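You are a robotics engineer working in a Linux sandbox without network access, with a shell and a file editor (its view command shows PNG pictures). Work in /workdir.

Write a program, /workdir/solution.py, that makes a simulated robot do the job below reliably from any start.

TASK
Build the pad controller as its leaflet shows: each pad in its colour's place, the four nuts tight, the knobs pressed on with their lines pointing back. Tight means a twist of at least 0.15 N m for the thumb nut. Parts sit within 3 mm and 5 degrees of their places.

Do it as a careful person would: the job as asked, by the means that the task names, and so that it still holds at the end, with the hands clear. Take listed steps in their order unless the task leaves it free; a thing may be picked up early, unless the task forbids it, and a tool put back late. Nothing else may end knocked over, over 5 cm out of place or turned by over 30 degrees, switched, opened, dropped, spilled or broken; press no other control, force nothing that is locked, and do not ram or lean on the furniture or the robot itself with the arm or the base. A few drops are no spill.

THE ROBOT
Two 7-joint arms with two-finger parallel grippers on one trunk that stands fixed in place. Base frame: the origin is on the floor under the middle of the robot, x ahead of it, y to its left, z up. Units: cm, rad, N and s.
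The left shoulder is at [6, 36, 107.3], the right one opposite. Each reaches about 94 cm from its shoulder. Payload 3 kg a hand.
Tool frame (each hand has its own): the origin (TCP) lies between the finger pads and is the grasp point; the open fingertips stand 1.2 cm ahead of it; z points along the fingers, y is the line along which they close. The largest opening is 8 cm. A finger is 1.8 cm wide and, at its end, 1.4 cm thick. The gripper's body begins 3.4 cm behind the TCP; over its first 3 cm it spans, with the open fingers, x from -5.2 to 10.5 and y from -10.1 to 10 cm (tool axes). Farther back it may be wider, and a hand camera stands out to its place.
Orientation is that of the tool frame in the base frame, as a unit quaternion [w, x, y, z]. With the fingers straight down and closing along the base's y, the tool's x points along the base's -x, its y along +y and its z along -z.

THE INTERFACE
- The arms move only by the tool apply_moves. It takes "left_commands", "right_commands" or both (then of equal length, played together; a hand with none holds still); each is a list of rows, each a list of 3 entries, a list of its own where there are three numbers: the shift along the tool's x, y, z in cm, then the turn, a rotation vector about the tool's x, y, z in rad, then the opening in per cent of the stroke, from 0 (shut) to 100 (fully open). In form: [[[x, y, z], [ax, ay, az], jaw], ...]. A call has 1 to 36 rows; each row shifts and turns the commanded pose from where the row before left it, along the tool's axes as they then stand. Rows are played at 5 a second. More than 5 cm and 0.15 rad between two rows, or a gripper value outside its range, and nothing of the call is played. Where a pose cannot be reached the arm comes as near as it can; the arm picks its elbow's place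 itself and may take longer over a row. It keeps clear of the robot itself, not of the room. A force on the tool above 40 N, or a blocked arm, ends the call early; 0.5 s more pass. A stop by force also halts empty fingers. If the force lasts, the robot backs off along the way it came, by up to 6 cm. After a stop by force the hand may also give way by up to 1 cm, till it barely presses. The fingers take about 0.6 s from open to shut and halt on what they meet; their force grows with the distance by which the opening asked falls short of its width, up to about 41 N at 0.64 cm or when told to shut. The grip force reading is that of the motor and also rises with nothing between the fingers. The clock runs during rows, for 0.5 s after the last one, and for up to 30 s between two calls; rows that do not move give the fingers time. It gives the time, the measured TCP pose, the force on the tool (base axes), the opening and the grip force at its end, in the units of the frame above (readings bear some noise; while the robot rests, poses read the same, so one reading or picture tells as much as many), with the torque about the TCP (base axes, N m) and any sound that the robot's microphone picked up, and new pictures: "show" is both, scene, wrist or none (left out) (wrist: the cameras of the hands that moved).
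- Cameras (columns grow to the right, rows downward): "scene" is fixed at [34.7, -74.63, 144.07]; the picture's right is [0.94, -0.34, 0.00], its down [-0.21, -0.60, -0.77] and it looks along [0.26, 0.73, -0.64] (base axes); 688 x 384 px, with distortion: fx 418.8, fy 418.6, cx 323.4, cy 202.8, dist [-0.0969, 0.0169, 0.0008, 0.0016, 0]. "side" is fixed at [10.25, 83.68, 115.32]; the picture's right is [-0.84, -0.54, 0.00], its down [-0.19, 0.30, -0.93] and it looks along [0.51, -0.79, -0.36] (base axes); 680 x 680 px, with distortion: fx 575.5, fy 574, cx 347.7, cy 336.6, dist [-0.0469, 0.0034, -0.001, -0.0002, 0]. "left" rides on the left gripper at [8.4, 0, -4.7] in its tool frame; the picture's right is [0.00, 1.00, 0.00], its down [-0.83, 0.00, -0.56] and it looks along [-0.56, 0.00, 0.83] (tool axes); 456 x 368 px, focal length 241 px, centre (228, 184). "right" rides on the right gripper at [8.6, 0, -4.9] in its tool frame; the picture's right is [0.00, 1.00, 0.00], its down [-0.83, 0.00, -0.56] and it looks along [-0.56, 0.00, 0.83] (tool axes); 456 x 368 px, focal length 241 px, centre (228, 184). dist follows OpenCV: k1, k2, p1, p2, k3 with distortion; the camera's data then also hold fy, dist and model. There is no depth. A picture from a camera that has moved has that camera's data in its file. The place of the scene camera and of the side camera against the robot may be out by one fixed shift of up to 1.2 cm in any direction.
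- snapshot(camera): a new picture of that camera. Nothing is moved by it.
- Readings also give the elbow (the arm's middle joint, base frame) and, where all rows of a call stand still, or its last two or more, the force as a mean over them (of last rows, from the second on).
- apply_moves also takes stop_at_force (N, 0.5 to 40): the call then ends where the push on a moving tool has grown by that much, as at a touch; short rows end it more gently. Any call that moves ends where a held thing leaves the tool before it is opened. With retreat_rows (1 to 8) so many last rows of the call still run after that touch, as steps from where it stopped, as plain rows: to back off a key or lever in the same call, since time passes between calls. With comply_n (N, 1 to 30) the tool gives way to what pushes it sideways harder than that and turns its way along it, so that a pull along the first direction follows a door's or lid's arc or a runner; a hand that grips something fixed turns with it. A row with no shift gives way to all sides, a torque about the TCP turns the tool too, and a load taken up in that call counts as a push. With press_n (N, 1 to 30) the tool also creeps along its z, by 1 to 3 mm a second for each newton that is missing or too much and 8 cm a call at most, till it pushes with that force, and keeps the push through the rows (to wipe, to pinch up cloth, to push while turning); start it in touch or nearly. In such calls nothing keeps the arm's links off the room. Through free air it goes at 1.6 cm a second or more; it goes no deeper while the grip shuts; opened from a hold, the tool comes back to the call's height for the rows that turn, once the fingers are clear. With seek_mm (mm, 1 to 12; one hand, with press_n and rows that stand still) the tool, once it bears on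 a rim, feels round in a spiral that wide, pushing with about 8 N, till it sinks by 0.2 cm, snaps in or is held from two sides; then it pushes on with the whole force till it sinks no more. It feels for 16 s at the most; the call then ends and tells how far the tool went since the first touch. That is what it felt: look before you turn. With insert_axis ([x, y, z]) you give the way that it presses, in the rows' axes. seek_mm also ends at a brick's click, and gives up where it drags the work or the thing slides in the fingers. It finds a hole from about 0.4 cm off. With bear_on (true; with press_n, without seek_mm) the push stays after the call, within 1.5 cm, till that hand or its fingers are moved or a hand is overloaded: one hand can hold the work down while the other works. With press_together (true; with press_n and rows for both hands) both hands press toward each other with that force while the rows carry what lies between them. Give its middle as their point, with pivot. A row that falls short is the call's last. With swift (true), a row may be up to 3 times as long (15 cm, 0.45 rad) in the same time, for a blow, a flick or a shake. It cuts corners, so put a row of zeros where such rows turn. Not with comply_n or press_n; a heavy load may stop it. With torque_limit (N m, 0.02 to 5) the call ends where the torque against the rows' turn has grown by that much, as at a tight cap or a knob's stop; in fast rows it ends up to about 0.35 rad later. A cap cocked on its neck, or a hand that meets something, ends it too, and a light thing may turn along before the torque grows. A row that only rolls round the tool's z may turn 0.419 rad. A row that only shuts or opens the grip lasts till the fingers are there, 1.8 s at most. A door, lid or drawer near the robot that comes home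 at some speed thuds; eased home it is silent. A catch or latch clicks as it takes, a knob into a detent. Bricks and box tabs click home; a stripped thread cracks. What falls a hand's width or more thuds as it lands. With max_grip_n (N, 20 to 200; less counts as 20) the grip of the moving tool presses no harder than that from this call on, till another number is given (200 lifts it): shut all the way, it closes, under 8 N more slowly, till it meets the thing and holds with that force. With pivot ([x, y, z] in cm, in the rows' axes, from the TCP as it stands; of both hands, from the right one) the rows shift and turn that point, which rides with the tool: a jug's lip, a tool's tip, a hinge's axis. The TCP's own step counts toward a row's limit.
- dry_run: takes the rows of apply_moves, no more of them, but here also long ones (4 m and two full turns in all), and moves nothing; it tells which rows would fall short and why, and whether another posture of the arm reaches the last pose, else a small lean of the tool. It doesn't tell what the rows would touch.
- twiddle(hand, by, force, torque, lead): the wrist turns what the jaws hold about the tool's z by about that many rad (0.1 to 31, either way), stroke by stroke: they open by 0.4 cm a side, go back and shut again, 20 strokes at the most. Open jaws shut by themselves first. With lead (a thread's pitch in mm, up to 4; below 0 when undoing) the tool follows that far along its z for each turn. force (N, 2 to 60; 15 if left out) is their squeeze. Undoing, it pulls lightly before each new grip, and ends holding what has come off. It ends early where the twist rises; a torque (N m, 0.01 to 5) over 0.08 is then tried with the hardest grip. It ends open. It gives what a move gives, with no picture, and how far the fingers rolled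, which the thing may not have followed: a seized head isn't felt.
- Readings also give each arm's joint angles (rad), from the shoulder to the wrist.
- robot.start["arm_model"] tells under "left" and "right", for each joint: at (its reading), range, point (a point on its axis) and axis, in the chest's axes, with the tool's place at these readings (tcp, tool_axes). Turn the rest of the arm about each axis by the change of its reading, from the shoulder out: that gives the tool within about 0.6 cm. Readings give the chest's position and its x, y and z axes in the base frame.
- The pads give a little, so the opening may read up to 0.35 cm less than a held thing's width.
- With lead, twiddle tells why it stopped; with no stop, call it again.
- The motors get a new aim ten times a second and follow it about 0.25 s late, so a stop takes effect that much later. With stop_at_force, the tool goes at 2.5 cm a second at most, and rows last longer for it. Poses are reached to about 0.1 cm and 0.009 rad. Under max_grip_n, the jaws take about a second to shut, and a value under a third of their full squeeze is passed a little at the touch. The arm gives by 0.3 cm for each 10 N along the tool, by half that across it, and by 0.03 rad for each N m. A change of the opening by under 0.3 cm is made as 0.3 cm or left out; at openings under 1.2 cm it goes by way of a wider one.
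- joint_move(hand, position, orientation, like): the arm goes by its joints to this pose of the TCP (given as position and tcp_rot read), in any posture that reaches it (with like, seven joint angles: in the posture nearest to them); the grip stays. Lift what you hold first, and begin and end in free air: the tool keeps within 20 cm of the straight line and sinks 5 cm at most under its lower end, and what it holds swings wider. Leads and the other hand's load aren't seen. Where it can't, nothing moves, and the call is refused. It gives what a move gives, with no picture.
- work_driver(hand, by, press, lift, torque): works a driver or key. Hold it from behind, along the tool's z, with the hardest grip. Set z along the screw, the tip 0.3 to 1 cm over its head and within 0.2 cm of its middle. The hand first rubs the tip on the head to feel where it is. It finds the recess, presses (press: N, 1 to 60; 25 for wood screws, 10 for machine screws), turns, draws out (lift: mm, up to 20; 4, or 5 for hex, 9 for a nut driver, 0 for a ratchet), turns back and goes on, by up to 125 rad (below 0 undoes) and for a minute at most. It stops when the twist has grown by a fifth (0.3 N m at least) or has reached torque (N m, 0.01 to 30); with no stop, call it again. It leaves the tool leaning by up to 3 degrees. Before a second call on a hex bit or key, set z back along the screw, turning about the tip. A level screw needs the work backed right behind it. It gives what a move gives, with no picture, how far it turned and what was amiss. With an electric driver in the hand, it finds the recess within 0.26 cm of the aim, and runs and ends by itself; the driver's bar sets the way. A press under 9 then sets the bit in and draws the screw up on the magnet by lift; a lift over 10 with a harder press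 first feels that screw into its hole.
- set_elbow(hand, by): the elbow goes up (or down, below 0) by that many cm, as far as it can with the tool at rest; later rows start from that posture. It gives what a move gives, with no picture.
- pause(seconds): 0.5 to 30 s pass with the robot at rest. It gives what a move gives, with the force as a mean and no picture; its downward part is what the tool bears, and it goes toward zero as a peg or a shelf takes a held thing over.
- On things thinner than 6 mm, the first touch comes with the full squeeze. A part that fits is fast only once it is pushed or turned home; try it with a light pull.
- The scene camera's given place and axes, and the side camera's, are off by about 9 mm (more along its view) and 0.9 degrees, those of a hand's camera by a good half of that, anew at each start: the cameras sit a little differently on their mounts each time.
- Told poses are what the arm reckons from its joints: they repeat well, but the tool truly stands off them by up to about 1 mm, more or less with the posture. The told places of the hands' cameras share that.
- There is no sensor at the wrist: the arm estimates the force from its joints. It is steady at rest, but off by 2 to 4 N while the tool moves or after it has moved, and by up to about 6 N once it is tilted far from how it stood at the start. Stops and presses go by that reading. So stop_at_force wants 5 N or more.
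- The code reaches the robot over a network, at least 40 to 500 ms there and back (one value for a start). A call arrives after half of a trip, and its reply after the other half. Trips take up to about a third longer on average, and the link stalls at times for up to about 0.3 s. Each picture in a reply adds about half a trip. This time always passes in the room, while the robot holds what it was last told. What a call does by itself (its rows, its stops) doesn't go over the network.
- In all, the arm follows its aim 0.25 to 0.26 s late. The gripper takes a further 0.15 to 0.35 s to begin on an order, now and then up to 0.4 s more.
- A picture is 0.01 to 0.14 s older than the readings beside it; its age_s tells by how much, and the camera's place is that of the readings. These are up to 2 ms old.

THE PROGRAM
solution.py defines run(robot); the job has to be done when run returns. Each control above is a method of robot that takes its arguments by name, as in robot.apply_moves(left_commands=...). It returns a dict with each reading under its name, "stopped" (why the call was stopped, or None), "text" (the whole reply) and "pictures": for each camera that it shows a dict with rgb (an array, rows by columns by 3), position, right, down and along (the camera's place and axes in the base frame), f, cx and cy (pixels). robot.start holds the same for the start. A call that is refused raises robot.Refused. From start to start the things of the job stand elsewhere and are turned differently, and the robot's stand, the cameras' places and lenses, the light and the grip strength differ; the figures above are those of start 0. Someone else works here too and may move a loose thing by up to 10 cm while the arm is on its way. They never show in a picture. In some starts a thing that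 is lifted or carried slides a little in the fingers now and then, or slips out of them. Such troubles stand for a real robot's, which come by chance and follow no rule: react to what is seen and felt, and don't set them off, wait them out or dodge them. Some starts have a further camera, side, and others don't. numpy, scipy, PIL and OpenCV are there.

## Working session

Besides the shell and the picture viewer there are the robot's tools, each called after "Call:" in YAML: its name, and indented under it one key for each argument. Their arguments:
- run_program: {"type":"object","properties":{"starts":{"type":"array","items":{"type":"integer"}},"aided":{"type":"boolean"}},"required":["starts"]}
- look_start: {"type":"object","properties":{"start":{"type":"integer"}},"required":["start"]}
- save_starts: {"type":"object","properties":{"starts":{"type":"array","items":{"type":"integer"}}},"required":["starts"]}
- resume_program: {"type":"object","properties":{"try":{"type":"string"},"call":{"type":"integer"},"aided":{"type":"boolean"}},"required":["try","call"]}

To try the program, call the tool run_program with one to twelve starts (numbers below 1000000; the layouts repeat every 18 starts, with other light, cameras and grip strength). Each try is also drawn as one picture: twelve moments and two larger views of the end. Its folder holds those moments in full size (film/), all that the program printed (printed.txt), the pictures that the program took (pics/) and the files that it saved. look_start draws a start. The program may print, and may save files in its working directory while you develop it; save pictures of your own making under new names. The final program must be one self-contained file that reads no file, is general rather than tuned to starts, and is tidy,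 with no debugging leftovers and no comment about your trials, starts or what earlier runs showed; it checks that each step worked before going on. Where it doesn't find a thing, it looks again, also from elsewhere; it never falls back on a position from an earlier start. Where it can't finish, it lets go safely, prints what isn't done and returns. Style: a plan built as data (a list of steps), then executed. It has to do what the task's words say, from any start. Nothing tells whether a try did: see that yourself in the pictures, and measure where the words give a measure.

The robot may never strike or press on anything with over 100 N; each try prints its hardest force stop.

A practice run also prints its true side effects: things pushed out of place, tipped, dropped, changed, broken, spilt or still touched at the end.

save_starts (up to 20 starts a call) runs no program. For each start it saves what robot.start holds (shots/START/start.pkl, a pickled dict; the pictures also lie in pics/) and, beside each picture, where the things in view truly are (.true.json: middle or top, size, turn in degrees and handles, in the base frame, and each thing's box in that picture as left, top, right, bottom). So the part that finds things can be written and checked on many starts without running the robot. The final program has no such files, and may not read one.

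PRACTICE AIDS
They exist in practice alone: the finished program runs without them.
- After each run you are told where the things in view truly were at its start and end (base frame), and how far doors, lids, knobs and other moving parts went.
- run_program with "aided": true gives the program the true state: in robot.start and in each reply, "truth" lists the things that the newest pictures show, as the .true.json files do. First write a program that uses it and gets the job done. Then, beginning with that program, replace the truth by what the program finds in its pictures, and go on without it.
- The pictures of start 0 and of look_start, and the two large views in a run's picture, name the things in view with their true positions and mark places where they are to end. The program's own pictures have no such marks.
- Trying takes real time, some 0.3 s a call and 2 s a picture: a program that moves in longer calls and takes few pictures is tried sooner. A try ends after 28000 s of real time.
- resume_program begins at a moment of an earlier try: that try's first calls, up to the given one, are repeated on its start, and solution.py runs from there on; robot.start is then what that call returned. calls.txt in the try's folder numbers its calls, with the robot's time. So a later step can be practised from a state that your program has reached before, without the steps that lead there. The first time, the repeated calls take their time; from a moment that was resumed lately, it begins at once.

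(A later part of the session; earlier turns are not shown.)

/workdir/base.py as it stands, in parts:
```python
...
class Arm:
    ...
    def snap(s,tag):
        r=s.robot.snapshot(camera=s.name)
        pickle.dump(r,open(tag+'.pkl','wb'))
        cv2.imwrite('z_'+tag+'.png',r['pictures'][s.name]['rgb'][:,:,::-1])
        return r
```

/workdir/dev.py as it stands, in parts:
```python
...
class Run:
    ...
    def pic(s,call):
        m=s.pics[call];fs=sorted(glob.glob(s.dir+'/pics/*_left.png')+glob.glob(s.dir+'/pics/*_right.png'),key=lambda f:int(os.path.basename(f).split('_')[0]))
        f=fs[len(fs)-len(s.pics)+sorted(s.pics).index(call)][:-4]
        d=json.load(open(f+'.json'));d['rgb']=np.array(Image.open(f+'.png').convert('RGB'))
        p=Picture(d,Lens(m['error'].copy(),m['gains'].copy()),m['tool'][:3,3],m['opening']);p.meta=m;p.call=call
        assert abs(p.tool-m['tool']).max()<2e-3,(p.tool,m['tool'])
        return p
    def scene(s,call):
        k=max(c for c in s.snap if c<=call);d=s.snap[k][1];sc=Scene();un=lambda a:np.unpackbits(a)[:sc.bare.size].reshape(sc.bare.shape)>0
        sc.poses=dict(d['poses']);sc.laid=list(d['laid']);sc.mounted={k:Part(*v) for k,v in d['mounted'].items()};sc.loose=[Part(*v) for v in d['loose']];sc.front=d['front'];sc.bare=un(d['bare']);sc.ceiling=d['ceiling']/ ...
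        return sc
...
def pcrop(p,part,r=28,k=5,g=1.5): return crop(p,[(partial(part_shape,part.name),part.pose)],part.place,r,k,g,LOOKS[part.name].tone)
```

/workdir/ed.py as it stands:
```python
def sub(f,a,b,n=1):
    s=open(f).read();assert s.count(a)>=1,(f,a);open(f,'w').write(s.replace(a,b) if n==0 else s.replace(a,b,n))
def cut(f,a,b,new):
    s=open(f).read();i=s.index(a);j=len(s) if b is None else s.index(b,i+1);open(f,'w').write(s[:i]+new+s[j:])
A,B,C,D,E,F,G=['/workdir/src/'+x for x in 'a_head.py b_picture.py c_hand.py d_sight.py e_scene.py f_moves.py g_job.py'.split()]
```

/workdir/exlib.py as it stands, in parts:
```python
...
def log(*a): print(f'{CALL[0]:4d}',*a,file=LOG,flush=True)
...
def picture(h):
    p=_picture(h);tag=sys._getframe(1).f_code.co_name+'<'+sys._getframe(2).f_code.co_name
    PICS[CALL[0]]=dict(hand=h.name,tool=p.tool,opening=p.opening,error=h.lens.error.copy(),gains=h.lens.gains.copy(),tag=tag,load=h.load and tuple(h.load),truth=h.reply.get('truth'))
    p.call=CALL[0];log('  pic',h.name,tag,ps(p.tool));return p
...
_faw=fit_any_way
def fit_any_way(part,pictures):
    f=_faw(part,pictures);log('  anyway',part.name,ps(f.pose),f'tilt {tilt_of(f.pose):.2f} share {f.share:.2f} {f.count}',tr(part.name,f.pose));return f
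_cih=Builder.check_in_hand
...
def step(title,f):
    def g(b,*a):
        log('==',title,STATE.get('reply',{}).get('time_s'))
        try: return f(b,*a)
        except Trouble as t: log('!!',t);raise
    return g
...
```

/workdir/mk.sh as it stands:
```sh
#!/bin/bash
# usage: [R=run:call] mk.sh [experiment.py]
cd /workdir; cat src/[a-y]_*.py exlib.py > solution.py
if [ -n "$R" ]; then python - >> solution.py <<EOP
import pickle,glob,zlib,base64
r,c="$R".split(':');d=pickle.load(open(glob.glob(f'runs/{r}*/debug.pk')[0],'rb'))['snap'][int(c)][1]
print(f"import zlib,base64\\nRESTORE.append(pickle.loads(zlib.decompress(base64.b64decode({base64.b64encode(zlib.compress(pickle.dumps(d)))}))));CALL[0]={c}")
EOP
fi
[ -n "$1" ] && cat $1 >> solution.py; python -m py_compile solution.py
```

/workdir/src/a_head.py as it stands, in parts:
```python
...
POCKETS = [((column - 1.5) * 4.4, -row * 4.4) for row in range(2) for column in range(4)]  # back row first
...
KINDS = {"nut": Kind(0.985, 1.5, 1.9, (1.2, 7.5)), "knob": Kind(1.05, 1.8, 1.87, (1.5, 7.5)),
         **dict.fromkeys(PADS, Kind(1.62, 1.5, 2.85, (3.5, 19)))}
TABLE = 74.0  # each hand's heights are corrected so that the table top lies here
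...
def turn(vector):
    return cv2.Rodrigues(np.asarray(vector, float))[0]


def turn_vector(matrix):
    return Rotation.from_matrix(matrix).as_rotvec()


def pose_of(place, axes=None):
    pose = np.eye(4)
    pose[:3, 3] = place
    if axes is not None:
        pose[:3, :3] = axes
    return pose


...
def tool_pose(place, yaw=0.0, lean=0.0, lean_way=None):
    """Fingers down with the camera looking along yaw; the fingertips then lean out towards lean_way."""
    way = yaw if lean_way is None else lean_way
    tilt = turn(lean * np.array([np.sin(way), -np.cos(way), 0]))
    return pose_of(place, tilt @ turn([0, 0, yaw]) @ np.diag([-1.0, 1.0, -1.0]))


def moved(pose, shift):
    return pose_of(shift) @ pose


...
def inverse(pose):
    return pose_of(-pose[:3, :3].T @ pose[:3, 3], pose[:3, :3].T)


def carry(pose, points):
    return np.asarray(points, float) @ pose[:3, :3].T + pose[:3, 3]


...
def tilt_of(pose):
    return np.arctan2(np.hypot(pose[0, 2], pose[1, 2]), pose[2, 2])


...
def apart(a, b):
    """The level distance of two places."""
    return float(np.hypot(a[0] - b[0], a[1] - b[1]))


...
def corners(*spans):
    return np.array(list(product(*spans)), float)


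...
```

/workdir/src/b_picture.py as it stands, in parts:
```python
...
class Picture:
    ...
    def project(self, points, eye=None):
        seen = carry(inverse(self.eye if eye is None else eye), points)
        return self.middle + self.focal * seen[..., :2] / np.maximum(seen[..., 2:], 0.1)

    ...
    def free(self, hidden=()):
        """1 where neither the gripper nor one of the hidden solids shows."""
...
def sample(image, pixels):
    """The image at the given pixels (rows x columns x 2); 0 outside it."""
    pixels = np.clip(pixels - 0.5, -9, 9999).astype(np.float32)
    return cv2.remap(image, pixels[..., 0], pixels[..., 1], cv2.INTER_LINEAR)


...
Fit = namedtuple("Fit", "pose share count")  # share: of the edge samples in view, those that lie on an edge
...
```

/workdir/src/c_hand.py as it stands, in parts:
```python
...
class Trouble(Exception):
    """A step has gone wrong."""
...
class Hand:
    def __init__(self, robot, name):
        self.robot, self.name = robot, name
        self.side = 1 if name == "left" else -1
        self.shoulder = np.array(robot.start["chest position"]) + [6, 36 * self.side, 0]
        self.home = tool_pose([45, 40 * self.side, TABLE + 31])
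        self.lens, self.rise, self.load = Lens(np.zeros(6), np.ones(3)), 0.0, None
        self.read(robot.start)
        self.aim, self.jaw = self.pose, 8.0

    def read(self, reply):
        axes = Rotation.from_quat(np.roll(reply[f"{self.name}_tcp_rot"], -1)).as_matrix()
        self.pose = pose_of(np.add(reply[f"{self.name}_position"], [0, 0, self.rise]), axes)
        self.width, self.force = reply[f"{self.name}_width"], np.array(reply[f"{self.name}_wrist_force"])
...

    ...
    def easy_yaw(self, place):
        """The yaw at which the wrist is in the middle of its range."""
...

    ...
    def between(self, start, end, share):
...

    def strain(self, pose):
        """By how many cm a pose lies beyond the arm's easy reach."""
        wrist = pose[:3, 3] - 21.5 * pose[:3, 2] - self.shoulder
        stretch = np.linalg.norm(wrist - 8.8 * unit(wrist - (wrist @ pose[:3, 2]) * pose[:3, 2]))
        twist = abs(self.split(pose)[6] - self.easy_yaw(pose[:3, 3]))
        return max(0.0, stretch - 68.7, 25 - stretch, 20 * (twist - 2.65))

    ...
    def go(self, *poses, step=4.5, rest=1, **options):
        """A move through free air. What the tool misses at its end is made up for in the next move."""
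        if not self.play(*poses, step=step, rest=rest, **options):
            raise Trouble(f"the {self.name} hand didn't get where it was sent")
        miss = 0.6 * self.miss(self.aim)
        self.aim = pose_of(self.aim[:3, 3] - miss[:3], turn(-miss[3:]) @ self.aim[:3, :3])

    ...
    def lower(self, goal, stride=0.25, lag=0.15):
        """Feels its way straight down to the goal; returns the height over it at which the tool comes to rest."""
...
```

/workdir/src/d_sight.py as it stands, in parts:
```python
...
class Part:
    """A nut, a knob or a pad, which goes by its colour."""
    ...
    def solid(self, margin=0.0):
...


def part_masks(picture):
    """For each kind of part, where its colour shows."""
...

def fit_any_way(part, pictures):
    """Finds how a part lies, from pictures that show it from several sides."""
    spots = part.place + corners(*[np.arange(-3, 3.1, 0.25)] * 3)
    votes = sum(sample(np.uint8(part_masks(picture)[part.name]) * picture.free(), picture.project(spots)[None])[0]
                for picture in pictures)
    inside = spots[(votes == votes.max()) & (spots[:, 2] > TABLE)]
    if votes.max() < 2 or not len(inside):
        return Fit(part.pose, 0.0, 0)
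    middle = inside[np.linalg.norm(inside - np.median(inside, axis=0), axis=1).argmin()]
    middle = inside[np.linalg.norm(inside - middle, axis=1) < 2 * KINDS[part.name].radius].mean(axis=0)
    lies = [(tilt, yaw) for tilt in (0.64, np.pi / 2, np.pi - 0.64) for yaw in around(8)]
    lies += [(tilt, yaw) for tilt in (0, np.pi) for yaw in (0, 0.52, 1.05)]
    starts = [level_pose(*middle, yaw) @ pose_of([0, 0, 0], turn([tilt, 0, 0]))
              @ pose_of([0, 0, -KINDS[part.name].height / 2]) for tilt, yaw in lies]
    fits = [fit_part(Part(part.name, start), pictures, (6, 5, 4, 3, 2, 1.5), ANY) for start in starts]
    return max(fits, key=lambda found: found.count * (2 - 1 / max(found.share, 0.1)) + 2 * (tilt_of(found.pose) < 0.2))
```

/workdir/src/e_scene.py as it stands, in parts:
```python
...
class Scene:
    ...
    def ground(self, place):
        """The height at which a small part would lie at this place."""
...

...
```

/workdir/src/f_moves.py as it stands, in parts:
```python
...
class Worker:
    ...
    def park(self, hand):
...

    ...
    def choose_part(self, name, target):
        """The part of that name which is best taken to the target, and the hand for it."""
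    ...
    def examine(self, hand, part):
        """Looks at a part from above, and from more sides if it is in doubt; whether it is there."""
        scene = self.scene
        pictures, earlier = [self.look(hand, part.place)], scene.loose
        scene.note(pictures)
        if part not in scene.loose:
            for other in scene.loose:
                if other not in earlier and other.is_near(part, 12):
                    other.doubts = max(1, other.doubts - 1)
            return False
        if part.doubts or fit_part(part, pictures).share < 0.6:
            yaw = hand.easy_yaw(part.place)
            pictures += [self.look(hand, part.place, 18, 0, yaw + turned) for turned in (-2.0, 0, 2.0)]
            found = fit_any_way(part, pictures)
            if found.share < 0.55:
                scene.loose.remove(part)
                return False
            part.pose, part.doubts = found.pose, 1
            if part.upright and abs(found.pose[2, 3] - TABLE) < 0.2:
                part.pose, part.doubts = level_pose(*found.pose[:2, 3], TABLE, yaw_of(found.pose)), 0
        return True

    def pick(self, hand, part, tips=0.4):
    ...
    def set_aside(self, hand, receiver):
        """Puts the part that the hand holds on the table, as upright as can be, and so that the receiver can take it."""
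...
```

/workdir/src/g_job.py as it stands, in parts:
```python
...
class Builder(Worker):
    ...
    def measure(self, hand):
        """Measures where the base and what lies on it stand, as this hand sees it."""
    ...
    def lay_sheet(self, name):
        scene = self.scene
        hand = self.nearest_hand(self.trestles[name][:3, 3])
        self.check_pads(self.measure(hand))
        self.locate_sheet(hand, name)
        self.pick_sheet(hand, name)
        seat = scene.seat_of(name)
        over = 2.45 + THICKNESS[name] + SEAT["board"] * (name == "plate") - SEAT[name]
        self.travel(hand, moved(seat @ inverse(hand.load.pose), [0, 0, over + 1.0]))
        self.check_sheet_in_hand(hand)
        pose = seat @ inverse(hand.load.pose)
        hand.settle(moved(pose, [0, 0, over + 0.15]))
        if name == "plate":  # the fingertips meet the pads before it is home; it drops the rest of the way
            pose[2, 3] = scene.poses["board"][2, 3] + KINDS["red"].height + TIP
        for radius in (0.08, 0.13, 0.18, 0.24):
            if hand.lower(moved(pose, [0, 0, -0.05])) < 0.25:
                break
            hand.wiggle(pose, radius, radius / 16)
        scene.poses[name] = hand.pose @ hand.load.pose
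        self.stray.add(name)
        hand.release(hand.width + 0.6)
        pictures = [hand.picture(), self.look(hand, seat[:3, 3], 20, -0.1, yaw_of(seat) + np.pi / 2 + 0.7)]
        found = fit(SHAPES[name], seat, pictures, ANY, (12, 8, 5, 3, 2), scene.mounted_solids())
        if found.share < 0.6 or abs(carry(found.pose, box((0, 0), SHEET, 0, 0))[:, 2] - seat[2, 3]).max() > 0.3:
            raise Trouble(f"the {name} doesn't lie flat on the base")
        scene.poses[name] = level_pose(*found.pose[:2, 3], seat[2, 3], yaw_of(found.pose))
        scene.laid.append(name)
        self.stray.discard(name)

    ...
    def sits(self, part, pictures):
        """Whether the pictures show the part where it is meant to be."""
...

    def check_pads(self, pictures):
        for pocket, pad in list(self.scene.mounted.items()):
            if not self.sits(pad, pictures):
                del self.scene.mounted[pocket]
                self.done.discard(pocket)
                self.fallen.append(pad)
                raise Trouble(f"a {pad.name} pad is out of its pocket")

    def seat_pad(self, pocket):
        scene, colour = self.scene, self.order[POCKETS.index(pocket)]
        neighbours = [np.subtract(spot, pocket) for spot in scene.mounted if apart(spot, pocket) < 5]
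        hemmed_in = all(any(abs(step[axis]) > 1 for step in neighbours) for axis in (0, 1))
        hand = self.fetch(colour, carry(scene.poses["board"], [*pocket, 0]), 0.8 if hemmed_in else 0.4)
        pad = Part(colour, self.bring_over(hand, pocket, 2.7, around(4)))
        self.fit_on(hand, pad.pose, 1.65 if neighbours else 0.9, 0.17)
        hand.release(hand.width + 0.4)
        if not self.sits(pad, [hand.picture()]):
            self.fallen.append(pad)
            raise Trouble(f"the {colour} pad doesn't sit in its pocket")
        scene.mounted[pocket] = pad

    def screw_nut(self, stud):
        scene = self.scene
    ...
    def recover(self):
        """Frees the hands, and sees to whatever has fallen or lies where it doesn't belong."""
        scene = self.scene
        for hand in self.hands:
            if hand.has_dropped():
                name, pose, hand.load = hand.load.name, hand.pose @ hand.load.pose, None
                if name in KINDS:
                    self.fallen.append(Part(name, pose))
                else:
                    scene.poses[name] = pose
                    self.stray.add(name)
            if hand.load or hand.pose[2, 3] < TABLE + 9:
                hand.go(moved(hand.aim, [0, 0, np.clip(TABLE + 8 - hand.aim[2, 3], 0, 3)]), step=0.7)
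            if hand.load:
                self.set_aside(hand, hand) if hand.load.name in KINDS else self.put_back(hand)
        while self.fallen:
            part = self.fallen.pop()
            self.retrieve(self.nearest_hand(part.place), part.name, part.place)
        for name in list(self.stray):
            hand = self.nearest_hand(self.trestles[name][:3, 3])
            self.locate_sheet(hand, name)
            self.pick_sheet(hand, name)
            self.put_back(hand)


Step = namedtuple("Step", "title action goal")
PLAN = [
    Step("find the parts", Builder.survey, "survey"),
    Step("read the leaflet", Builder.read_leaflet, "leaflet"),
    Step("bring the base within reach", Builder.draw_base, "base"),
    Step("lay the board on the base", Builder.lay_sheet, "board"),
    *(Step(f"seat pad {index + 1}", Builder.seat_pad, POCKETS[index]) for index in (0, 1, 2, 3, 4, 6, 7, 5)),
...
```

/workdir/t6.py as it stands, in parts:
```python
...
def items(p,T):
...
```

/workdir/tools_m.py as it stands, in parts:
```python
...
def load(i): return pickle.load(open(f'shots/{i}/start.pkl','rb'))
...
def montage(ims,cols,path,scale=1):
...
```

Call:
run_program:
  starts: [2,3,4,10]
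  aided: true

```text
start 2: the program ran to its end; ended at 465 s after 255 calls; force stops 0; side effects: none; picture: runs/022_start2/film.png
truly, at the start (base frame, cm): pad circuit board middle [58.5, 13.7, 77.3], turned 5.0 degrees; face plate middle [58.9, -39.1, 76.1], turned -179.0 degrees; yellow drum pad middle [45.8, -10.5, 74.7], turned -94.0 degrees; purple drum pad middle [40.8, 16.3, 74.7], turned -153.0 degrees; purple drum pad middle [50.4, -22.8, 74.7], turned -6.0 degrees; blue drum pad middle [48.6, -28.4, 74.7], turned -88.0 degrees; red drum pad middle [37.4, -14.7, 74.7], turned -81.0 degrees; yellow drum pad middle [42.0, -0.5, 74.7], turned -35.0 degrees; red drum pad middle [50.1, -3.4, 74.7], turned -66.0 degrees; blue drum pad middle [52.1, -12.6, 74.7], turned 131.0 degrees; thumb nut middle [47.8, -49.8, 74.7], turned -157.0 degrees; thumb nut middle [41.0, -23.9, 74.7], turned 24.0 degrees; thumb nut middle [42.0, -56.1, 74.7], turned -174.0 degrees; thumb nut middle [76.3, -54.7, 74.7], turned 68.0 degrees; black knob middle [44.3, 26.2, 74.9], turned -70.0 degrees; black knob middle [49.6, 27.7, 74.9], turned -108.0 degrees
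truly, at the end (base frame, cm): pad circuit board middle [59.1, -12.0, 76.9], turned -90.0 degrees; face plate middle [58.9, -39.1, 76.1], turned -179.0 degrees; yellow drum pad middle [59.2, -5.4, 76.5], turned -90.0 degrees; purple drum pad middle [59.1, -14.2, 76.5], turned 90.0 degrees; purple drum pad middle [59.1, -9.8, 76.5], turned 0.0 degrees; blue drum pad middle [41.6, -35.7, 74.7], turned -90.0 degrees; red drum pad middle [37.4, -14.7, 74.7], turned -81.0 degrees; yellow drum pad middle [42.0, -0.5, 74.7], turned -35.0 degrees; red drum pad middle [41.7, 6.5, 74.7], turned -60.0 degrees; blue drum pad middle [44.6, -16.8, 74.7], turned 135.0 degrees; thumb nut middle [47.8, -49.8, 74.7], turned -157.0 degrees; thumb nut middle [41.0, -23.9, 74.7], turned 24.0 degrees; thumb nut middle [42.0, -56.1, 74.7], turned -174.0 degrees; thumb nut middle [76.3, -54.7, 74.7], turned 68.0 degrees; black knob middle [44.3, 26.2, 74.9], turned -70.0 degrees; black knob middle [49.6, 27.7, 74.9], turned -108.0 degrees
seat pad 4: the left hand didn't get where it was sent
seat pad 4: the left hand didn't get where it was sent
seat pad 4: the left hand didn't get where it was sent
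seat pad 4: the left hand didn't get where it was sent
seat pad 4: the left hand didn't get where it was sent
seat pad 4: the left hand didn't get where it was sent
Not done: seat pad 4; seat pad 5; seat pad 7; seat pad 8; seat pad 6; lay the face plate over the pads; tighten nut 1; tighten nut 4; tighten nut 2; tighten nut 3; press on knob 1; press on knob 2; press on knob 3
calls 255 pics 51 sim 464.9 real 317 cpu 28

start 3: the program ran to its end; ended at 596 s after 304 calls; force stops 0; side effects: none; picture: runs/022_start3/film.png
truly, at the start (base frame, cm): pad circuit board middle [61.2, 21.0, 77.3], turned -2.0 degrees; face plate middle [64.1, -26.6, 76.1], turned -180.0 degrees; yellow drum pad middle [50.9, -7.9, 74.7], turned -106.0 degrees; purple drum pad middle [50.6, 9.3, 74.7], turned -130.0 degrees; purple drum pad middle [39.8, -16.3, 74.7], turned -81.0 degrees; blue drum pad middle [46.2, 3.0, 74.7], turned 166.0 degrees; red drum pad middle [39.8, 25.1, 74.7], turned 119.0 degrees; yellow drum pad middle [42.8, 31.6, 74.7], turned 12.0 degrees; red drum pad middle [46.5, -14.4, 74.7], turned 119.0 degrees; blue drum pad middle [43.8, 9.4, 74.7], turned 163.0 degrees; thumb nut middle [43.0, -24.8, 74.7], turned -95.0 degrees; thumb nut middle [76.7, -42.9, 74.7], turned 12.0 degrees; thumb nut middle [45.2, -20.2, 74.7], turned 147.0 degrees; thumb nut middle [56.2, -48.2, 74.7], turned 17.0 degrees; black knob middle [43.4, 37.9, 74.9], turned -45.0 degrees; black knob middle [56.5, 36.2, 74.9], turned -151.0 degrees
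truly, at the end (base frame, cm): pad circuit board middle [60.6, -1.9, 76.9], turned -89.0 degrees; face plate middle [64.1, -26.6, 76.1], turned -180.0 degrees; yellow drum pad middle [60.6, 4.6, 76.5], turned -180.0 degrees; purple drum pad middle [60.6, 0.3, 76.5], turned -180.0 degrees; purple drum pad middle [60.6, -4.2, 76.5], turned 1.0 degrees; blue drum pad middle [46.2, 3.0, 74.7], turned 166.0 degrees; red drum pad middle [39.8, 25.1, 74.7], turned 119.0 degrees; yellow drum pad middle [42.8, 31.6, 74.7], turned 12.0 degrees; red drum pad middle [46.5, -14.4, 74.7], turned 119.0 degrees; blue drum pad middle [43.8, 9.4, 74.7], turned 163.0 degrees; thumb nut middle [43.0, -24.8, 74.7], turned -95.0 degrees; thumb nut middle [76.7, -42.9, 74.7], turned 12.0 degrees; thumb nut middle [45.2, -20.2, 74.7], turned 147.0 degrees; thumb nut middle [56.2, -48.2, 74.7], turned 17.0 degrees; black knob middle [43.4, 37.9, 74.9], turned -45.0 degrees; black knob middle [56.5, 36.2, 74.9], turned -151.0 degrees
seat pad 3: the purple pad doesn't sit in its pocket
seat pad 3: the fingers met something beside the purple
seat pad 3: the fingers met something beside the purple
seat pad 3: the fingers met something beside the purple
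seat pad 3: the fingers met something beside the purple
seat pad 3: the fingers met something beside the purple
Not done: seat pad 3; seat pad 4; seat pad 5; seat pad 7; seat pad 8; seat pad 6; lay the face plate over the pads; tighten nut 1; tighten nut 4; tighten nut 2; tighten nut 3; press on knob 1; press on knob 2; press on knob 3
calls 304 pics 73 sim 596.5 real 391 cpu 37

start 4: the program ran to its end; ended at 961 s after 477 calls; force stops 0; side effects: none; picture: runs/022_start4/film.png
truly, at the start (base frame, cm): pad circuit board middle [72.5, 28.0, 77.3], turned 0.0 degrees; face plate middle [74.1, -27.2, 76.1], turned -176.0 degrees; yellow drum pad middle [66.0, 4.9, 74.7], turned 49.0 degrees; purple drum pad middle [54.9, 18.1, 74.7], turned -68.0 degrees; purple drum pad middle [56.7, -2.8, 74.7], turned -75.0 degrees; blue drum pad middle [55.2, 26.3, 74.7], turned -81.0 degrees; red drum pad middle [57.3, -33.7, 74.7], turned -77.0 degrees; yellow drum pad middle [56.9, -20.2, 74.7], turned -92.0 degrees; red drum pad middle [64.6, -3.3, 74.7], turned -65.0 degrees; blue drum pad middle [64.0, 13.6, 74.7], turned 66.0 degrees; thumb nut middle [64.6, -13.2, 74.7], turned -15.0 degrees; thumb nut middle [54.9, -24.8, 74.7], turned -82.0 degrees; thumb nut middle [66.8, -45.5, 74.7], turned 34.0 degrees; thumb nut middle [76.5, -41.6, 74.7], turned -62.0 degrees; black knob middle [56.4, 33.0, 74.9], turned 116.0 degrees; black knob middle [82.0, 43.7, 74.9], turned 26.0 degrees
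truly, at the end (base frame, cm): pad circuit board middle [69.5, 3.2, 76.9], turned -91.0 degrees; face plate middle [74.1, -27.2, 76.1], turned -176.0 degrees; yellow drum pad middle [69.6, 9.8, 76.5], turned -91.0 degrees; purple drum pad middle [69.4, 0.9, 76.5], turned -1.0 degrees; purple drum pad middle [69.6, 5.4, 76.5], turned -91.0 degrees; blue drum pad middle [64.9, -3.4, 76.5], turned -91.0 degrees; red drum pad middle [65.0, 1.1, 76.5], turned 89.0 degrees; yellow drum pad middle [65.1, 5.5, 76.5], turned -91.0 degrees; red drum pad middle [65.2, 9.9, 76.5], turned -91.0 degrees; blue drum pad middle [69.4, -3.4, 76.5], turned 89.0 degrees; thumb nut middle [64.6, -13.2, 74.7], turned -15.0 degrees; thumb nut middle [54.9, -24.8, 74.7], turned -82.0 degrees; thumb nut middle [66.8, -45.5, 74.7], turned 34.0 degrees; thumb nut middle [76.5, -41.6, 74.7], turned -62.0 degrees; black knob middle [56.4, 33.0, 74.9], turned 116.0 degrees; black knob middle [82.0, 43.7, 74.9], turned 26.0 degrees
bring the base within reach: the blue isn't as it was seen
lay the face plate over the pads: a blue pad is out of its pocket
seat pad 4: the fingers met something beside the blue
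seat pad 4: the fingers met something beside the blue
seat pad 4: the fingers met something beside the blue
seat pad 4: the fingers met something beside the blue
seat pad 4: the fingers met something beside the blue
seat pad 4: the fingers met something beside the blue
Not done: seat pad 4; lay the face plate over the pads; tighten nut 1; tighten nut 4; tighten nut 2; tighten nut 3; press on knob 1; press on knob 2; press on knob 3
calls 477 pics 111 sim 960.9 real 651 cpu 46

start 10: the program ran to its end; ended at 375 s after 181 calls; force stops 0; side effects: none; picture: runs/022_start10/film.png
truly, at the start (base frame, cm): pad circuit board middle [64.5, 27.1, 77.3], turned -2.0 degrees; face plate middle [66.6, -24.1, 76.1], turned 174.0 degrees; yellow drum pad middle [53.4, 7.6, 74.7], turned 119.0 degrees; purple drum pad middle [47.7, 17.5, 74.7], turned 151.0 degrees; purple drum pad middle [47.2, -10.4, 74.7], turned -94.0 degrees; blue drum pad middle [54.9, 1.8, 74.7], turned -94.0 degrees; red drum pad middle [45.7, -3.2, 74.7], turned 92.0 degrees; yellow drum pad middle [44.8, -19.0, 74.7], turned -122.0 degrees; red drum pad middle [56.1, -45.7, 74.7], turned -28.0 degrees; blue drum pad middle [46.6, 32.5, 74.7], turned -144.0 degrees; thumb nut middle [49.7, -47.5, 74.7], turned 13.0 degrees; thumb nut middle [46.4, -33.8, 74.7], turned 121.0 degrees; thumb nut middle [84.6, -26.4, 74.7], turned -3.0 degrees; thumb nut middle [77.1, -45.8, 74.7], turned -66.0 degrees; black knob middle [47.3, 41.5, 74.9], turned -148.0 degrees; black knob middle [65.8, 41.6, 74.9], turned -83.0 degrees
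truly, at the end (base frame, cm): pad circuit board middle [66.0, 2.9, 76.9], turned -90.0 degrees; face plate middle [66.6, -24.1, 76.1], turned 174.0 degrees; yellow drum pad middle [66.0, 9.5, 76.5], turned 89.0 degrees; purple drum pad middle [66.0, 5.1, 76.5], turned 90.0 degrees; purple drum pad middle [47.2, -10.4, 74.7], turned -94.0 degrees; blue drum pad middle [48.6, 3.3, 74.7], turned -90.0 degrees; red drum pad middle [45.7, -3.2, 74.7], turned 92.0 degrees; yellow drum pad middle [44.8, -19.0, 74.7], turned -122.0 degrees; red drum pad middle [56.1, -45.7, 74.7], turned -28.0 degrees; blue drum pad middle [46.6, 32.5, 74.7], turned -144.0 degrees; thumb nut middle [49.7, -47.5, 74.7], turned 13.0 degrees; thumb nut middle [46.4, -33.8, 74.7], turned 121.0 degrees; thumb nut middle [84.6, -26.4, 74.7], turned -3.0 degrees; thumb nut middle [77.1, -45.8, 74.7], turned -66.0 degrees; black knob middle [47.3, 41.5, 74.9], turned -148.0 degrees; black knob middle [65.8, 41.6, 74.9], turned -83.0 degrees
seat pad 3: the left hand didn't get where it was sent
seat pad 3: the left hand didn't get where it was sent
seat pad 3: the left hand didn't get where it was sent
seat pad 3: the left hand didn't get where it was sent
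seat pad 3: the left hand didn't get where it was sent
seat pad 3: the left hand didn't get where it was sent
Not done: seat pad 3; seat pad 4; seat pad 5; seat pad 7; seat pad 8; seat pad 6; lay the face plate over the pads; tighten nut 1; tighten nut 4; tighten nut 2; tighten nut 3; press on knob 1; press on knob 2; press on knob 3
calls 181 pics 41 sim 374.4 real 261 cpu 25
```

```bash
cd /workdir; for s in 2 10; do grep -m1 -B7 -A3 '!!' runs/022_start$s/log.txt | cut -c1-260; echo; done; grep -h -E 'part sits|inhand' runs/022_start{3,4}/log.txt | cut -c1-150 | awk '{$2="";print}' | grep -v '^$' | sed 's/t0.000 0.000//; s/true.*//' | head -44
```

```text
 246     mv l release [ 59.01 -14.28  81.23] e [-0.   -0.01 -0.04] [-0.002 -0.001 -0.001] F [-0.3  0.4 -1.9] w 3.25
 247   pic left seat_pad<g [59.010 -14.280 81.215 y-1.583 t0.002 -0.001]
 247   part sits purple [59.086 -14.333 75.776 y-1.625 t0.000 0.000] d [ 0.053 -0.047  0.   ] -0.045 share 0.58 40 true [ 59.1 -14.2  76.5] 90.0
 248     mv l recover [ 59.   -14.27  81.94] e [-0.01  0.   -0.06] [-0.001 -0.    -0.   ] F [ 0.8  0.2 -1.7] w 3.25
 248 == seat pad 4 451.8
 248 > examine left blue[44.800 -16.760 74.000 y0.787 t0.000 0.000]?0
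 249     mv l travel [ 50.18 -17.87  89.88] e [7.11 2.93 0.04] [-0.276  0.036  0.16 ] F [ 0.2 -0.4  0. ] w 7.96
 249 !! the left hand didn't get where it was sent
 249 == seat pad 4 454.0
 249 > examine left blue[44.800 -16.760 74.000 y0.787 t0.000 0.000]?0
 250     mv l travel [ 50.16 -17.89  89.89] e [7.91 2.45 0.05] [-0.272  0.065  0.374] F [ 0.4 -0.1 -0.3] w 7.96

 172     mv l release [65.93  5.11 81.24] e [-0.01 -0.   -0.03] [ 0.002  0.003 -0.001] F [0.  0.6 0.2] w 3.24
 173   pic left seat_pad<g [65.930 5.110 81.242 y-1.581 t-0.001 0.001]
 173   part sits purple [65.990 5.005 75.730 y-0.040 t0.000 0.000] d [ 0.025 -0.157  0.   ] -0.031 share 0.80 55 true [66.   5.1 76.5] 90.0
 174     mv l recover [65.94  5.12 82.  ] e [0.   0.01 0.  ] [ 0.002 -0.    -0.   ] F [0.2 0.  0.8] w 3.24
 174 == seat pad 3 359.7
 174 > examine left purple[47.196 -10.319 74.000 y1.501 t0.000 0.000]?0
 175     mv l travel [ 48.77 -13.01  89.84] e [ 1.62  1.7  -0.01] [-0.054 -0.002  0.005] F [-0.7 -1.4  1.2] w 8.0
 175 !! the left hand didn't get where it was sent
 175 == seat pad 3 362.7
 175 > examine left purple[47.196 -10.319 74.000 y1.501 t0.000 0.000]?0
 176     mv l travel [ 48.79 -12.99  89.84] e [ 1.62  1.72 -0.01] [-0.056 -0.002  0.002] F [-0.6 -0.5  1.1] w 8.0

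160  yellow [-0.056 -0. 1.534] d [ 0. -0. -0.036] [ 0. 0. -0.]
172  sits yellow [60.508 4.610 75.756 y0.030 ] d [-0.005 -0.112 0. ] 0.017 share 0.67 46 
183  purple [0.05 0. 1.586] d [ 0. 0. -0.023] [ 0. 0. -0.]
195  sits purple [60.519 0.283 75.763 y0.060 ] d [-0.05 -0.082 0. ] 0.047 share 0.67 46 
207  purple [-0.029 -0. 1.671] d [ 0. -0. 0.074] [0. 0. 0.]
221  sits purple [60.547 -3.945 75.655 y1.546 ] d [-0.059 0.155 0. ] -0.036 share 0.45 31 
188  yellow [-0.041 -0. 1.632] d [-0. -0. 0.016] [-0. 0. 0.]
196  sits yellow [69.502 9.563 75.730 y-1.565 ] d [-0.026 -0.121 0. ] 0.025 share 0.74 51 
207  purple [-0.003 0. 1.638] d [0. 0. 0.002] [-0. -0. 0.]
218  sits purple [69.407 5.163 75.752 y0.035 ] d [-0.03 -0.129 0. ] 0.056 share 0.77 53 
229  purple [ 0.011 -0. 1.542] d [ 0. -0. -0.013] [-0. -0. 0.]
244  sits purple [69.286 0.834 75.790 y1.595 ] d [-0.07 -0.054 0. ] 0.043 share 0.77 53 
255  blue [0.009 0. 1.564] d [ 0. 0. -0.022] [ 0. -0. 0.]
265  sits blue [69.215 -3.554 75.767 y1.596 ] d [-0.054 -0.071 0. ] 0.041 share 0.65 45 
276  red [-0.062 -0. 1.547] d [ 0. -0. -0.008] [-0. 0. -0.]
290  sits red [65.014 9.776 75.721 y0.012 ] d [-0.028 0.002 0. ] 0.025 share 0.81 56 
302  red [0.035 0. 1.656] d [0. 0. 0.028] [-0. -0. 0.]
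316  sits red [65.019 0.961 75.666 y-3.129 ] d [-0.015 0.03 0. ] 0.033 share 0.67 46 
328  blue [0.012 0. 2.034] d [-0. 0. -0.042] [-0. -0. 0.]
343  sits blue [65.083 -3.413 75.759 y0.031 ] d [0.138 0.023 0. ] 0.048 share 0.55 38 
354  yellow [-0.038 0. 1.997] d [0. 0. 0.012] [ 0. 0. -0.]
365  yellow [-0.038 -0. 2.025] d [-0. -0. 0.028] [ 0. -0. 0.]
371  sits yellow [65.128 5.338 75.752 y1.587 ] d [ 0.073 -0.107 0. ] 0.036 share 0.65 45 
379  sits yellow [69.654 9.731 75.730 y-1.580 ] d [ 0.017 -0.007 0. ] 0.015 share 0.84 176 
379  sits purple [69.556 5.332 75.752 y-0.034 ] d [ 0.027 -0.007 0. ] -0.009 share 0.87 181 
379  sits purple [69.438 0.925 75.790 y1.553 ] d [ 0.017 -0.016 0. ] 0.007 share 0.79 163 
379  sits blue [69.348 -3.477 75.767 y1.567 ] d [ 0.034 -0.019 0. ] 0.021 share 0.48 101 
```

```bash
cd /workdir; awk '$1>=222 && $1<=250' runs/022_start3/log.txt | grep -E 'anyway|pick|STOP|part ' | cut -c1-170 | head -12; cat > t5.py <<'EOF'
from dev import *
out=[]
for n,c,k in (('022_start3',221,None),('022_start4',343,None),('022_start4',196,None)):
    R=Run(n);p=R.pic(c);sc=R.scene(c+3)
    parts=list(sc.mounted.values()) if n[-1]=='4' else [Part(*R.snap[min(x for x in R.snap if x>=c)][1]['fallen'][0])]
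    q=min(parts,key=lambda q:apart(q.place,p.tool[:3,3]));out.append(pcrop(p,q,60,3))
R=Run('022_start4');sc=R.scene(374);p=R.pic(379);q=sc.mounted[POCKETS[3]];out.append(pcrop(p,q,45,4))
montage(out,4,'tmp/m1.png',1)
EOF
python t5.py; cat kin.py | head -30
```

```text
 232   anyway purple [60.558 -4.064 76.800 y-1.569 t0.024 0.067] tilt 3.07 share 0.75 204 true [60.6 -4.1 76.5] 1.0
 232 > pick right purple[60.558 -4.064 76.800 y-1.569 t0.024 0.067]?1
 234   pic right pick<g [60.540 -1.740 79.826 y1.570 t0.000 -0.565]
 234   part pick purple [60.580 -4.210 76.800 y-1.564 t0.024 0.067] d [ 0.022 -0.146  0.   ] 0.005 share 0.81 48 true [60.6 -4.1 76.5] 1.0
 235     mv r pick [60.58 -2.56 78.77] e [-0.01  0.01  0.02] [-0.001 -0.002 -0.003] F [ 1.5 -0.3 -1.1] w 4.54
 236   STOP apply_moves stopped in row 6 (right hand): the force on the tool changed by as much as was asked; the commanded pose now lies on the row's line, as far along 
 236     mv r pick [60.64 -3.42 77.58] e [0.05 0.4  0.65] [ 0.001  0.001 -0.004] F [3.7 0.9 0.1] w 4.54
 248   anyway purple [60.560 -4.067 76.817 y0.018 t0.017 0.057] tilt 3.08 share 0.81 219 true [60.6 -4.1 76.5] 1.0
 248 > pick right purple[60.560 -4.067 76.817 y0.018 t0.017 0.057]?1 0.4
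 250   pic right pick<g [60.550 -1.710 79.856 y1.585 t0.010 -0.564]
 250   part pick purple [60.637 -4.189 76.817 y0.016 t0.017 0.057] d [ 0.077 -0.123  0.   ] -0.002 share 0.81 48 true [60.6 -4.1 76.5] 1.0
from tools_m import *
from base import *
from scipy.optimize import least_squares
def fk(m,q):
    R=np.eye(3);t=np.zeros(3)
    for a,p,q0,qi in zip(m['axis'],m['point'],m['at'],q):
        a=np.array(a);Ri=Rot.from_rotvec(a/np.linalg.norm(a)*(qi-q0)).as_matrix();p=np.array(p)
        t=t+R@(p-Ri@p);R=R@Ri
    return R@m['tcp']+t+[0,0,107.29],R@np.array(m['tool_axes']).T
def ik(m,p,R,q0=None):
    lo,hi=np.array(m['range']).T
    def f(q):
        a,b=fk(m,q);return np.r_[a-p,30*Rot.from_matrix(b@R.T).as_rotvec()]
    s=least_squares(f,np.array(m['at']) if q0 is None else q0,bounds=(lo,hi));return s.x,np.linalg.norm(s.fun)
if __name__=='__main__':
    m=load(0)['arm_model']['left']
    for z in (75.5,78,82,90,100):
      for pitch in (0,0.15,0.3,0.5,0.7):
        for x in np.arange(76,102,0.5):
            q,e=ik(m,np.array([x,36,z]),down(0,pitch))
            if e>0.02: break
            ql=q
        print(z,pitch,'reach',x-6.5,ql.round(2))
```

View /workdir/tmp/m1.png

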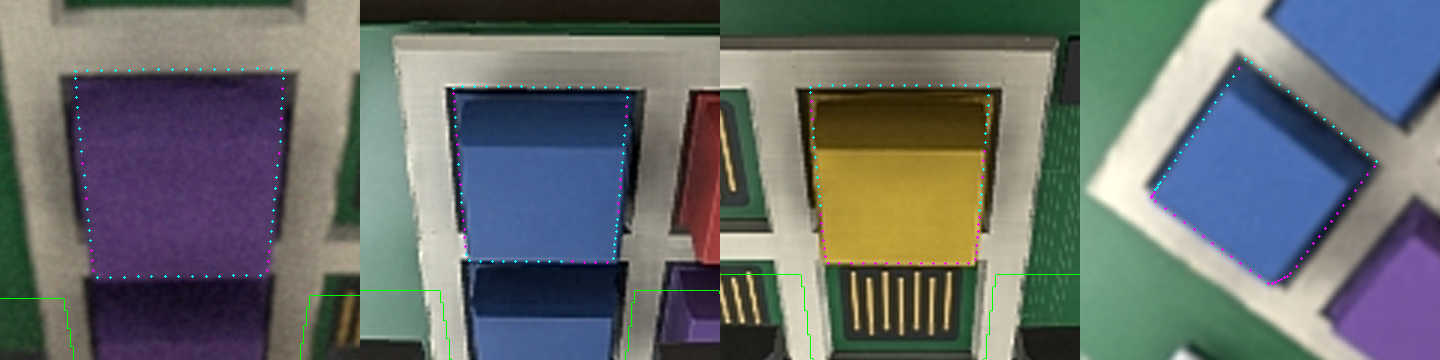

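```bash
cd /workdir; python - <<'EOF'
from ed import *
sub(D,'''def fit_any_way(part, pictures):
    """Finds how a part lies, from pictures that show it from several sides."""''','''def fit_any_way(part, pictures, ground):
    """Finds how a part lies on or over the ground's height, from pictures that show it from several sides."""
    def merit(found):
        sunk = ground - Part(part.name, found.pose).solid()[:, 2].min()
        return found.count * (2 - 1 / max(found.share, 0.1)) + 4 * (tilt_of(found.pose) < 0.2) - 300 * max(0, sunk - 0.15)
''')
sub(D,'''
    spots = part.place''','''

    spots = part.place''')
s=open(D).read();i=s.index('    return max(fits, key=lambda');open(D,'w').write(s[:i].replace('0.15)\n\n\n','0.15)\n\n')+'    return max(fits, key=merit)\n\n\n')
sub(F,'fit_any_way(part, pictures)','fit_any_way(part, pictures, scene.ground(part.place))')
sub('exlib.py','def fit_any_way(part,pictures):\n    f=_faw(part,pictures)','def fit_any_way(part,pictures,g):\n    f=_faw(part,pictures,g)')
EOF
grep -E '==' runs/022_start10/log.txt | head -6
cat > ex13.py <<'EOF'
import re
def reachmap(b,_):
    h=b.hands[0];b.park(b.hands[1]);b.park(h);seen=set()
    for lean,z in ((0,76),(-.6,90),(-.6,76)):
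      for x in (36,42,48,56):
        row=[]
        for y in (10,0,-8,-16,-24):
            cell=''
            for t in (-2.2,-1.1,0,1.1,2.2):
                P=[x,y,z];goal=tool_pose(P,h.easy_yaw(P)+t,lean)
                way=[h.aim]+[h.between(h.aim,moved(goal,[0,0,max(0,84-z)]),k/4) for k in(1,2,3,4)]+[goal]
                rows=[[c[:3,3].tolist(),turn_vector(c[:3,:3]).tolist(),100] for c in [inverse(a)@c for a,c in zip(way,way[1:])]]
                tx=h.robot.dry_run(left_commands=rows)['text'];k=re.sub(r'[-\d.]+','#',tx)
                if k not in seen: seen.add(k);log('TEXT',len(seen),x,y,t,tx[:400].replace('\n',' '))
                cell+='.' if 'short' not in tx or 'no row' in tx.lower() else 'j' if 'joint' in tx else 'x'
            row.append(cell)
        log('MAP',lean,z,x,*row)
def topple(b,_):
    for name in ('nut','knob','red'):
        h,part=b.choose_part(name,[50,0,74])
        for i in range(3):
            for _ in range(3):
                if b.examine(h,part): break
                part=min((p for p in b.scene.loose if p.name==name),key=lambda p:apart(p.place,part.place))
            H=KINDS[name].height
            part.pose=part.pose@pose_of([0,0,H],turn([np.pi,0,0]));part.doubts=1
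            if part.upright: part.pose=part.pose@pose_of([0,0,H],turn([np.pi,0,0]));break
            f=globals()['fit_part'];globals()['fit_part']=lambda p,*a,**k:Fit(p.pose,1,1)
            try: b.pick(h,part)
            finally: globals()['fit_part']=f
            b.set_aside(h,h);part=b.scene.loose[-1];part.doubts=1
        else: b.examine(h,part)
        part.doubts=1
    raise SystemExit
PLAN[:]=[Step('map',step('map',reachmap),'m'),Step('topple',step('topple',topple),'t')]
EOF
```

```text
   0 == find the parts None
  38 == read the leaflet 103.8
  39 == bring the base within reach 105.1
  88 == lay the board on the base 215.2
 129 == seat pad 1 281.0
 152 == seat pad 2 319.0
```

```bash
cd /workdir; python -c "
from dev import *
print(sorted(Run('022_start10').snap))"; R=022_start10:128 ./mk.sh ex13.py
```

```text
[0, 37, 38, 88, 129, 151, 173, 175, 176, 177, 178, 179]Traceback (most recent call last):
  File "<stdin>", line 2, in <module>
KeyError: 128
```

Call:
resume_program:
  try: "runs/022_start10"
  call: 128
  aided: true

```text
start 10: the program ran to its end; ended at 407 s after 319 calls; force stops 0; side effects: none; picture: runs/023_start10/film.png
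truly, at the start (base frame, cm): pad circuit board middle [64.5, 27.1, 77.3], turned -2.0 degrees; face plate middle [66.6, -24.1, 76.1], turned 174.0 degrees; yellow drum pad middle [53.4, 7.6, 74.7], turned 119.0 degrees; purple drum pad middle [47.7, 17.5, 74.7], turned 151.0 degrees; purple drum pad middle [47.2, -10.4, 74.7], turned -94.0 degrees; blue drum pad middle [54.9, 1.8, 74.7], turned -94.0 degrees; red drum pad middle [45.7, -3.2, 74.7], turned 92.0 degrees; yellow drum pad middle [44.8, -19.0, 74.7], turned -122.0 degrees; red drum pad middle [56.1, -45.7, 74.7], turned -28.0 degrees; blue drum pad middle [46.6, 32.5, 74.7], turned -144.0 degrees; thumb nut middle [49.7, -47.5, 74.7], turned 13.0 degrees; thumb nut middle [46.4, -33.8, 74.7], turned 121.0 degrees; thumb nut middle [84.6, -26.4, 74.7], turned -3.0 degrees; thumb nut middle [77.1, -45.8, 74.7], turned -66.0 degrees; black knob middle [47.3, 41.5, 74.9], turned -148.0 degrees; black knob middle [65.8, 41.6, 74.9], turned -83.0 degrees
truly, at the end (base frame, cm): pad circuit board middle [66.0, 2.9, 76.9], turned -90.0 degrees; face plate middle [66.6, -24.1, 76.1], turned 174.0 degrees; yellow drum pad middle [53.4, 7.6, 74.7], turned 119.0 degrees; purple drum pad middle [47.7, 17.5, 74.7], turned 151.0 degrees; purple drum pad middle [47.2, -10.4, 74.7], turned -94.0 degrees; blue drum pad middle [48.6, 3.3, 74.7], turned -90.0 degrees; red drum pad middle [45.7, -3.2, 74.7], turned 92.0 degrees; yellow drum pad middle [44.8, -19.0, 74.7], turned -122.0 degrees; red drum pad middle [56.1, -45.7, 74.7], turned -28.0 degrees; blue drum pad middle [46.6, 32.5, 74.7], turned -144.0 degrees; thumb nut middle [49.7, -47.5, 74.7], turned 13.0 degrees; thumb nut middle [46.4, -33.8, 74.7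], turned 121.0 degrees; thumb nut middle [84.6, -26.4, 74.7], turned -3.0 degrees; thumb nut middle [77.1, -45.8, 74.7], turned -66.0 degrees; black knob middle [47.3, 41.5, 74.9], turned -148.0 degrees; black knob middle [65.8, 41.6, 74.9], turned -83.0 degrees
1604, in g
    try: return f(b,*a)
                ~^^^^^^
  File "solution.py", line 1647, in topple
    h,part=b.choose_part(name,[50,0,74])
           ~~~~~~~~~~~~~^^^^^^^^^^^^^^^^
  File "solution.py", line 1009, in choose_part
    and BENCH.read(BENCH.clearance(self.safe), part.place) < 18]
                   ~~~~~~~~~~~~~~~^^^^^^^^^^^
  File "solution.py", line 619, in clearance
    return self.step * cv2.distanceTransform(np.uint8(~taken), cv2.DIST_L2, cv2.DIST_MASK_PRECISE)
                                                      ^^^^^^
TypeError: bad operand type for unary ~: 'NoneType'

calls 319 pics 8 sim 406.6 real 82 cpu 2
```

```bash
cd /workdir; grep -E 'MAP' runs/023_start10/log.txt | cut -c1-120; grep TEXT runs/023_start10/log.txt | cut -c1-420 | head -7; grep -c TEXT runs/023_start10/log.txt; python -c "
from dev import *
m=pickle.load(open('shots/0/start.pkl','rb'))['arm_model']['left']
for k in m: print(k,np.array(m[k]).round(2).tolist())"
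```

```text
  26 MAP 0 76 36 ..... ..... ..... ..... .....
  51 MAP 0 76 42 ..... ..... ..... ..... .....
  76 MAP 0 76 48 ..... ..... ..... ..... .....
 101 MAP 0 76 56 ..... ..... ..... ..... .....
 126 MAP -0.6 90 36 ..... ..... ..... ..... ..xx.
 151 MAP -0.6 90 42 ..... ..... ..... ..x.. ..xx.
 176 MAP -0.6 90 48 ..... ..... ..... ..x.. ..xx.
 201 MAP -0.6 90 56 ..... ..... ..... ..xx. .xxx.
 226 MAP -0.6 76 36 ..... ..... ..... ..... ...x.
 251 MAP -0.6 76 42 ..... ..... ..... ..... ..xx.
 276 MAP -0.6 76 48 ..... ..... ..... ..x.. ..xx.
 301 MAP -0.6 76 56 ..... ..... ..... ..xx. ..xxx
   2 TEXT 1 36 10 -2.2 every row is in reach
 124 TEXT 2 36 -24 0 left hand would fall short: row 4, 5 (row 4: the arm would meet the other arm; short by 2.2 cm and 0.07 rad; no clear posture reaches the last pose from here; it does with the tool turned by [-0.07, -0.209, -0.14] rad about the base axes)
 175 TEXT 3 48 -24 1.1 left hand would fall short: row 4, 5 (row 4: the arm is stretched; short by 5.4 cm and 0.07 rad; no clear posture reaches the last pose from here; it does with the tool turned by [-0.314, -0.419, 0.0] rad about the base axes)
 199 TEXT 4 56 -24 0 left hand would fall short: row 4, 5 (row 4: the arm would meet the other arm; short by 8.1 cm and 0.209 rad; no clear posture reaches the last pose from here)
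 200 TEXT 5 56 -24 1.1 left hand would fall short: row 4, 5 (row 4: the arm is stretched; short by 10.3 cm and 0.122 rad; no clear posture reaches the last pose from here)
 225 TEXT 6 36 -24 1.1 left hand would fall short: row 4, 5 (row 4: the arm would meet the other arm; short by 7.8 cm and 0.122 rad; another posture of the arm reaches the last pose)
 249 TEXT 7 42 -24 0 left hand would fall short: row 4 (row 4: the arm would meet the other arm; short by 8.0 cm and 0.227 rad; another posture of the arm reaches the last pose)
7
at [0.02, -0.34, -0.01, 2.5, -0.01, 0.99, 0.01]
range [[-2.86, 2.86], [-1.73, 1.73], [-2.86, 2.86], [0.1, 3.04], [-2.86, 2.86], [-0.58, 3.12], [-3.65, 2.08]]
point [[6.0, 36.0, 0.0], [6.0, 36.0, 0.0], [-4.52, 36.21, 29.8], [3.26, 36.17, 32.54], [39.81, 35.86, 18.16], [39.81, 35.86, 18.16], [48.6, 35.77, 7.46]]
axis [[0.0, 0.0, -1.0], [0.02, 1.0, 0.0], [0.33, -0.01, -0.94], [0.01, 1.0, -0.0], [-0.83, 0.01, 0.55], [0.01, 1.0, 0.0], [0.0, -0.0, 1.0]]Traceback (most recent call last):
  File "<string>", line 4, in <module>
    for k in m: print(k,np.array(m[k]).round(2).tolist())
                        ~~~~~~~~~~~~~~~~~~~~^^^
numpy._core._exceptions._UFuncOutputCastingError: Cannot cast ufunc 'multiply' output from dtype('float64') to dtype('bool') with casting rule 'same_kind'
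```

```bash
cd /workdir; python - <<'EOF'
from ed import *
sub(C,'tool_pose([45, 40 * self.side, TABLE + 31])','tool_pose([35, 53 * self.side, TABLE + 31])')
sub(C,'''        self.read(robot.start)
''','''        self.missed = []  # poses that the arm has failed to reach
        self.read(robot.start)
''')
sub(C,'''        return max(0.0, stretch - 68.7, 25 - stretch, 20 * (twist - 2.65))''','''        failures = sum(abs(pose - other)[:3, 3].max() < 4 and abs(pose - other)[:3, :3].max() < 0.3 for other in self.missed)
        return max(0.0, stretch - 68.7, 25 - stretch, 20 * (twist - 2.65), -self.side * wrist[1] - 63) + 0.1 * failures''')
sub(C,'''            raise Trouble(f"the {self.name} hand didn't''','''            self.missed.append(poses[-1])
            raise Trouble(f"the {self.name} hand didn't''')
sub(G,'''    def check_pads(self, pictures):
        for pocket, pad in list(self.scene.mounted.items()):
            if not self.sits(pad, pictures):
                del self.scene.mounted[pocket]
                self.done.discard(pocket)
                self.fallen.append(pad)
                raise Trouble(f"a {pad.name} pad is out of its pocket")
''','''    def check_pads(self, pockets, pictures):
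        """Makes sure that the pads' colours show where their tops should be."""
        for pocket in pockets:
            pad = self.scene.mounted[pocket]
            top = carry(pad.pose, corners(*[np.linspace(-1.25, 1.25, 11)] * 2, (1.5,)))
            shown = np.hstack([sample(np.uint8(part_masks(picture)[pad.name]), picture.project(top)[None])
                               [sample(picture.free(), picture.project(top)[None]) > 0] for picture in pictures])
            if shown.sum() < 0.88 * len(shown):
                self.fallen.append(self.scene.mounted.pop(pocket))
                self.done.discard(pocket)
                raise Trouble(f"a {pad.name} pad doesn't sit in its pocket")
''')
sub(G,'self.check_pads(self.measure(hand))','self.check_pads(list(scene.mounted), self.measure(hand))')
sub(G,'''        if not self.sits(pad, [hand.picture()]):
            self.fallen.append(pad)
            raise Trouble(f"the {colour} pad doesn't sit in its pocket")
        scene.mounted[pocket] = pad
''','''        scene.mounted[pocket] = pad
        self.check_pads([pocket], [hand.picture()])
''')
sub(G,'if hand.load or hand.pose[2, 3] < TABLE + 9:','if hand.pose[2, 3] < TABLE + 6.5:')
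sub('ex13.py',"Step('map',step('map',reachmap),'m'),","")
EOF
R=022_start10:129 ./mk.sh ex13.py
```

```text
(no output)
```

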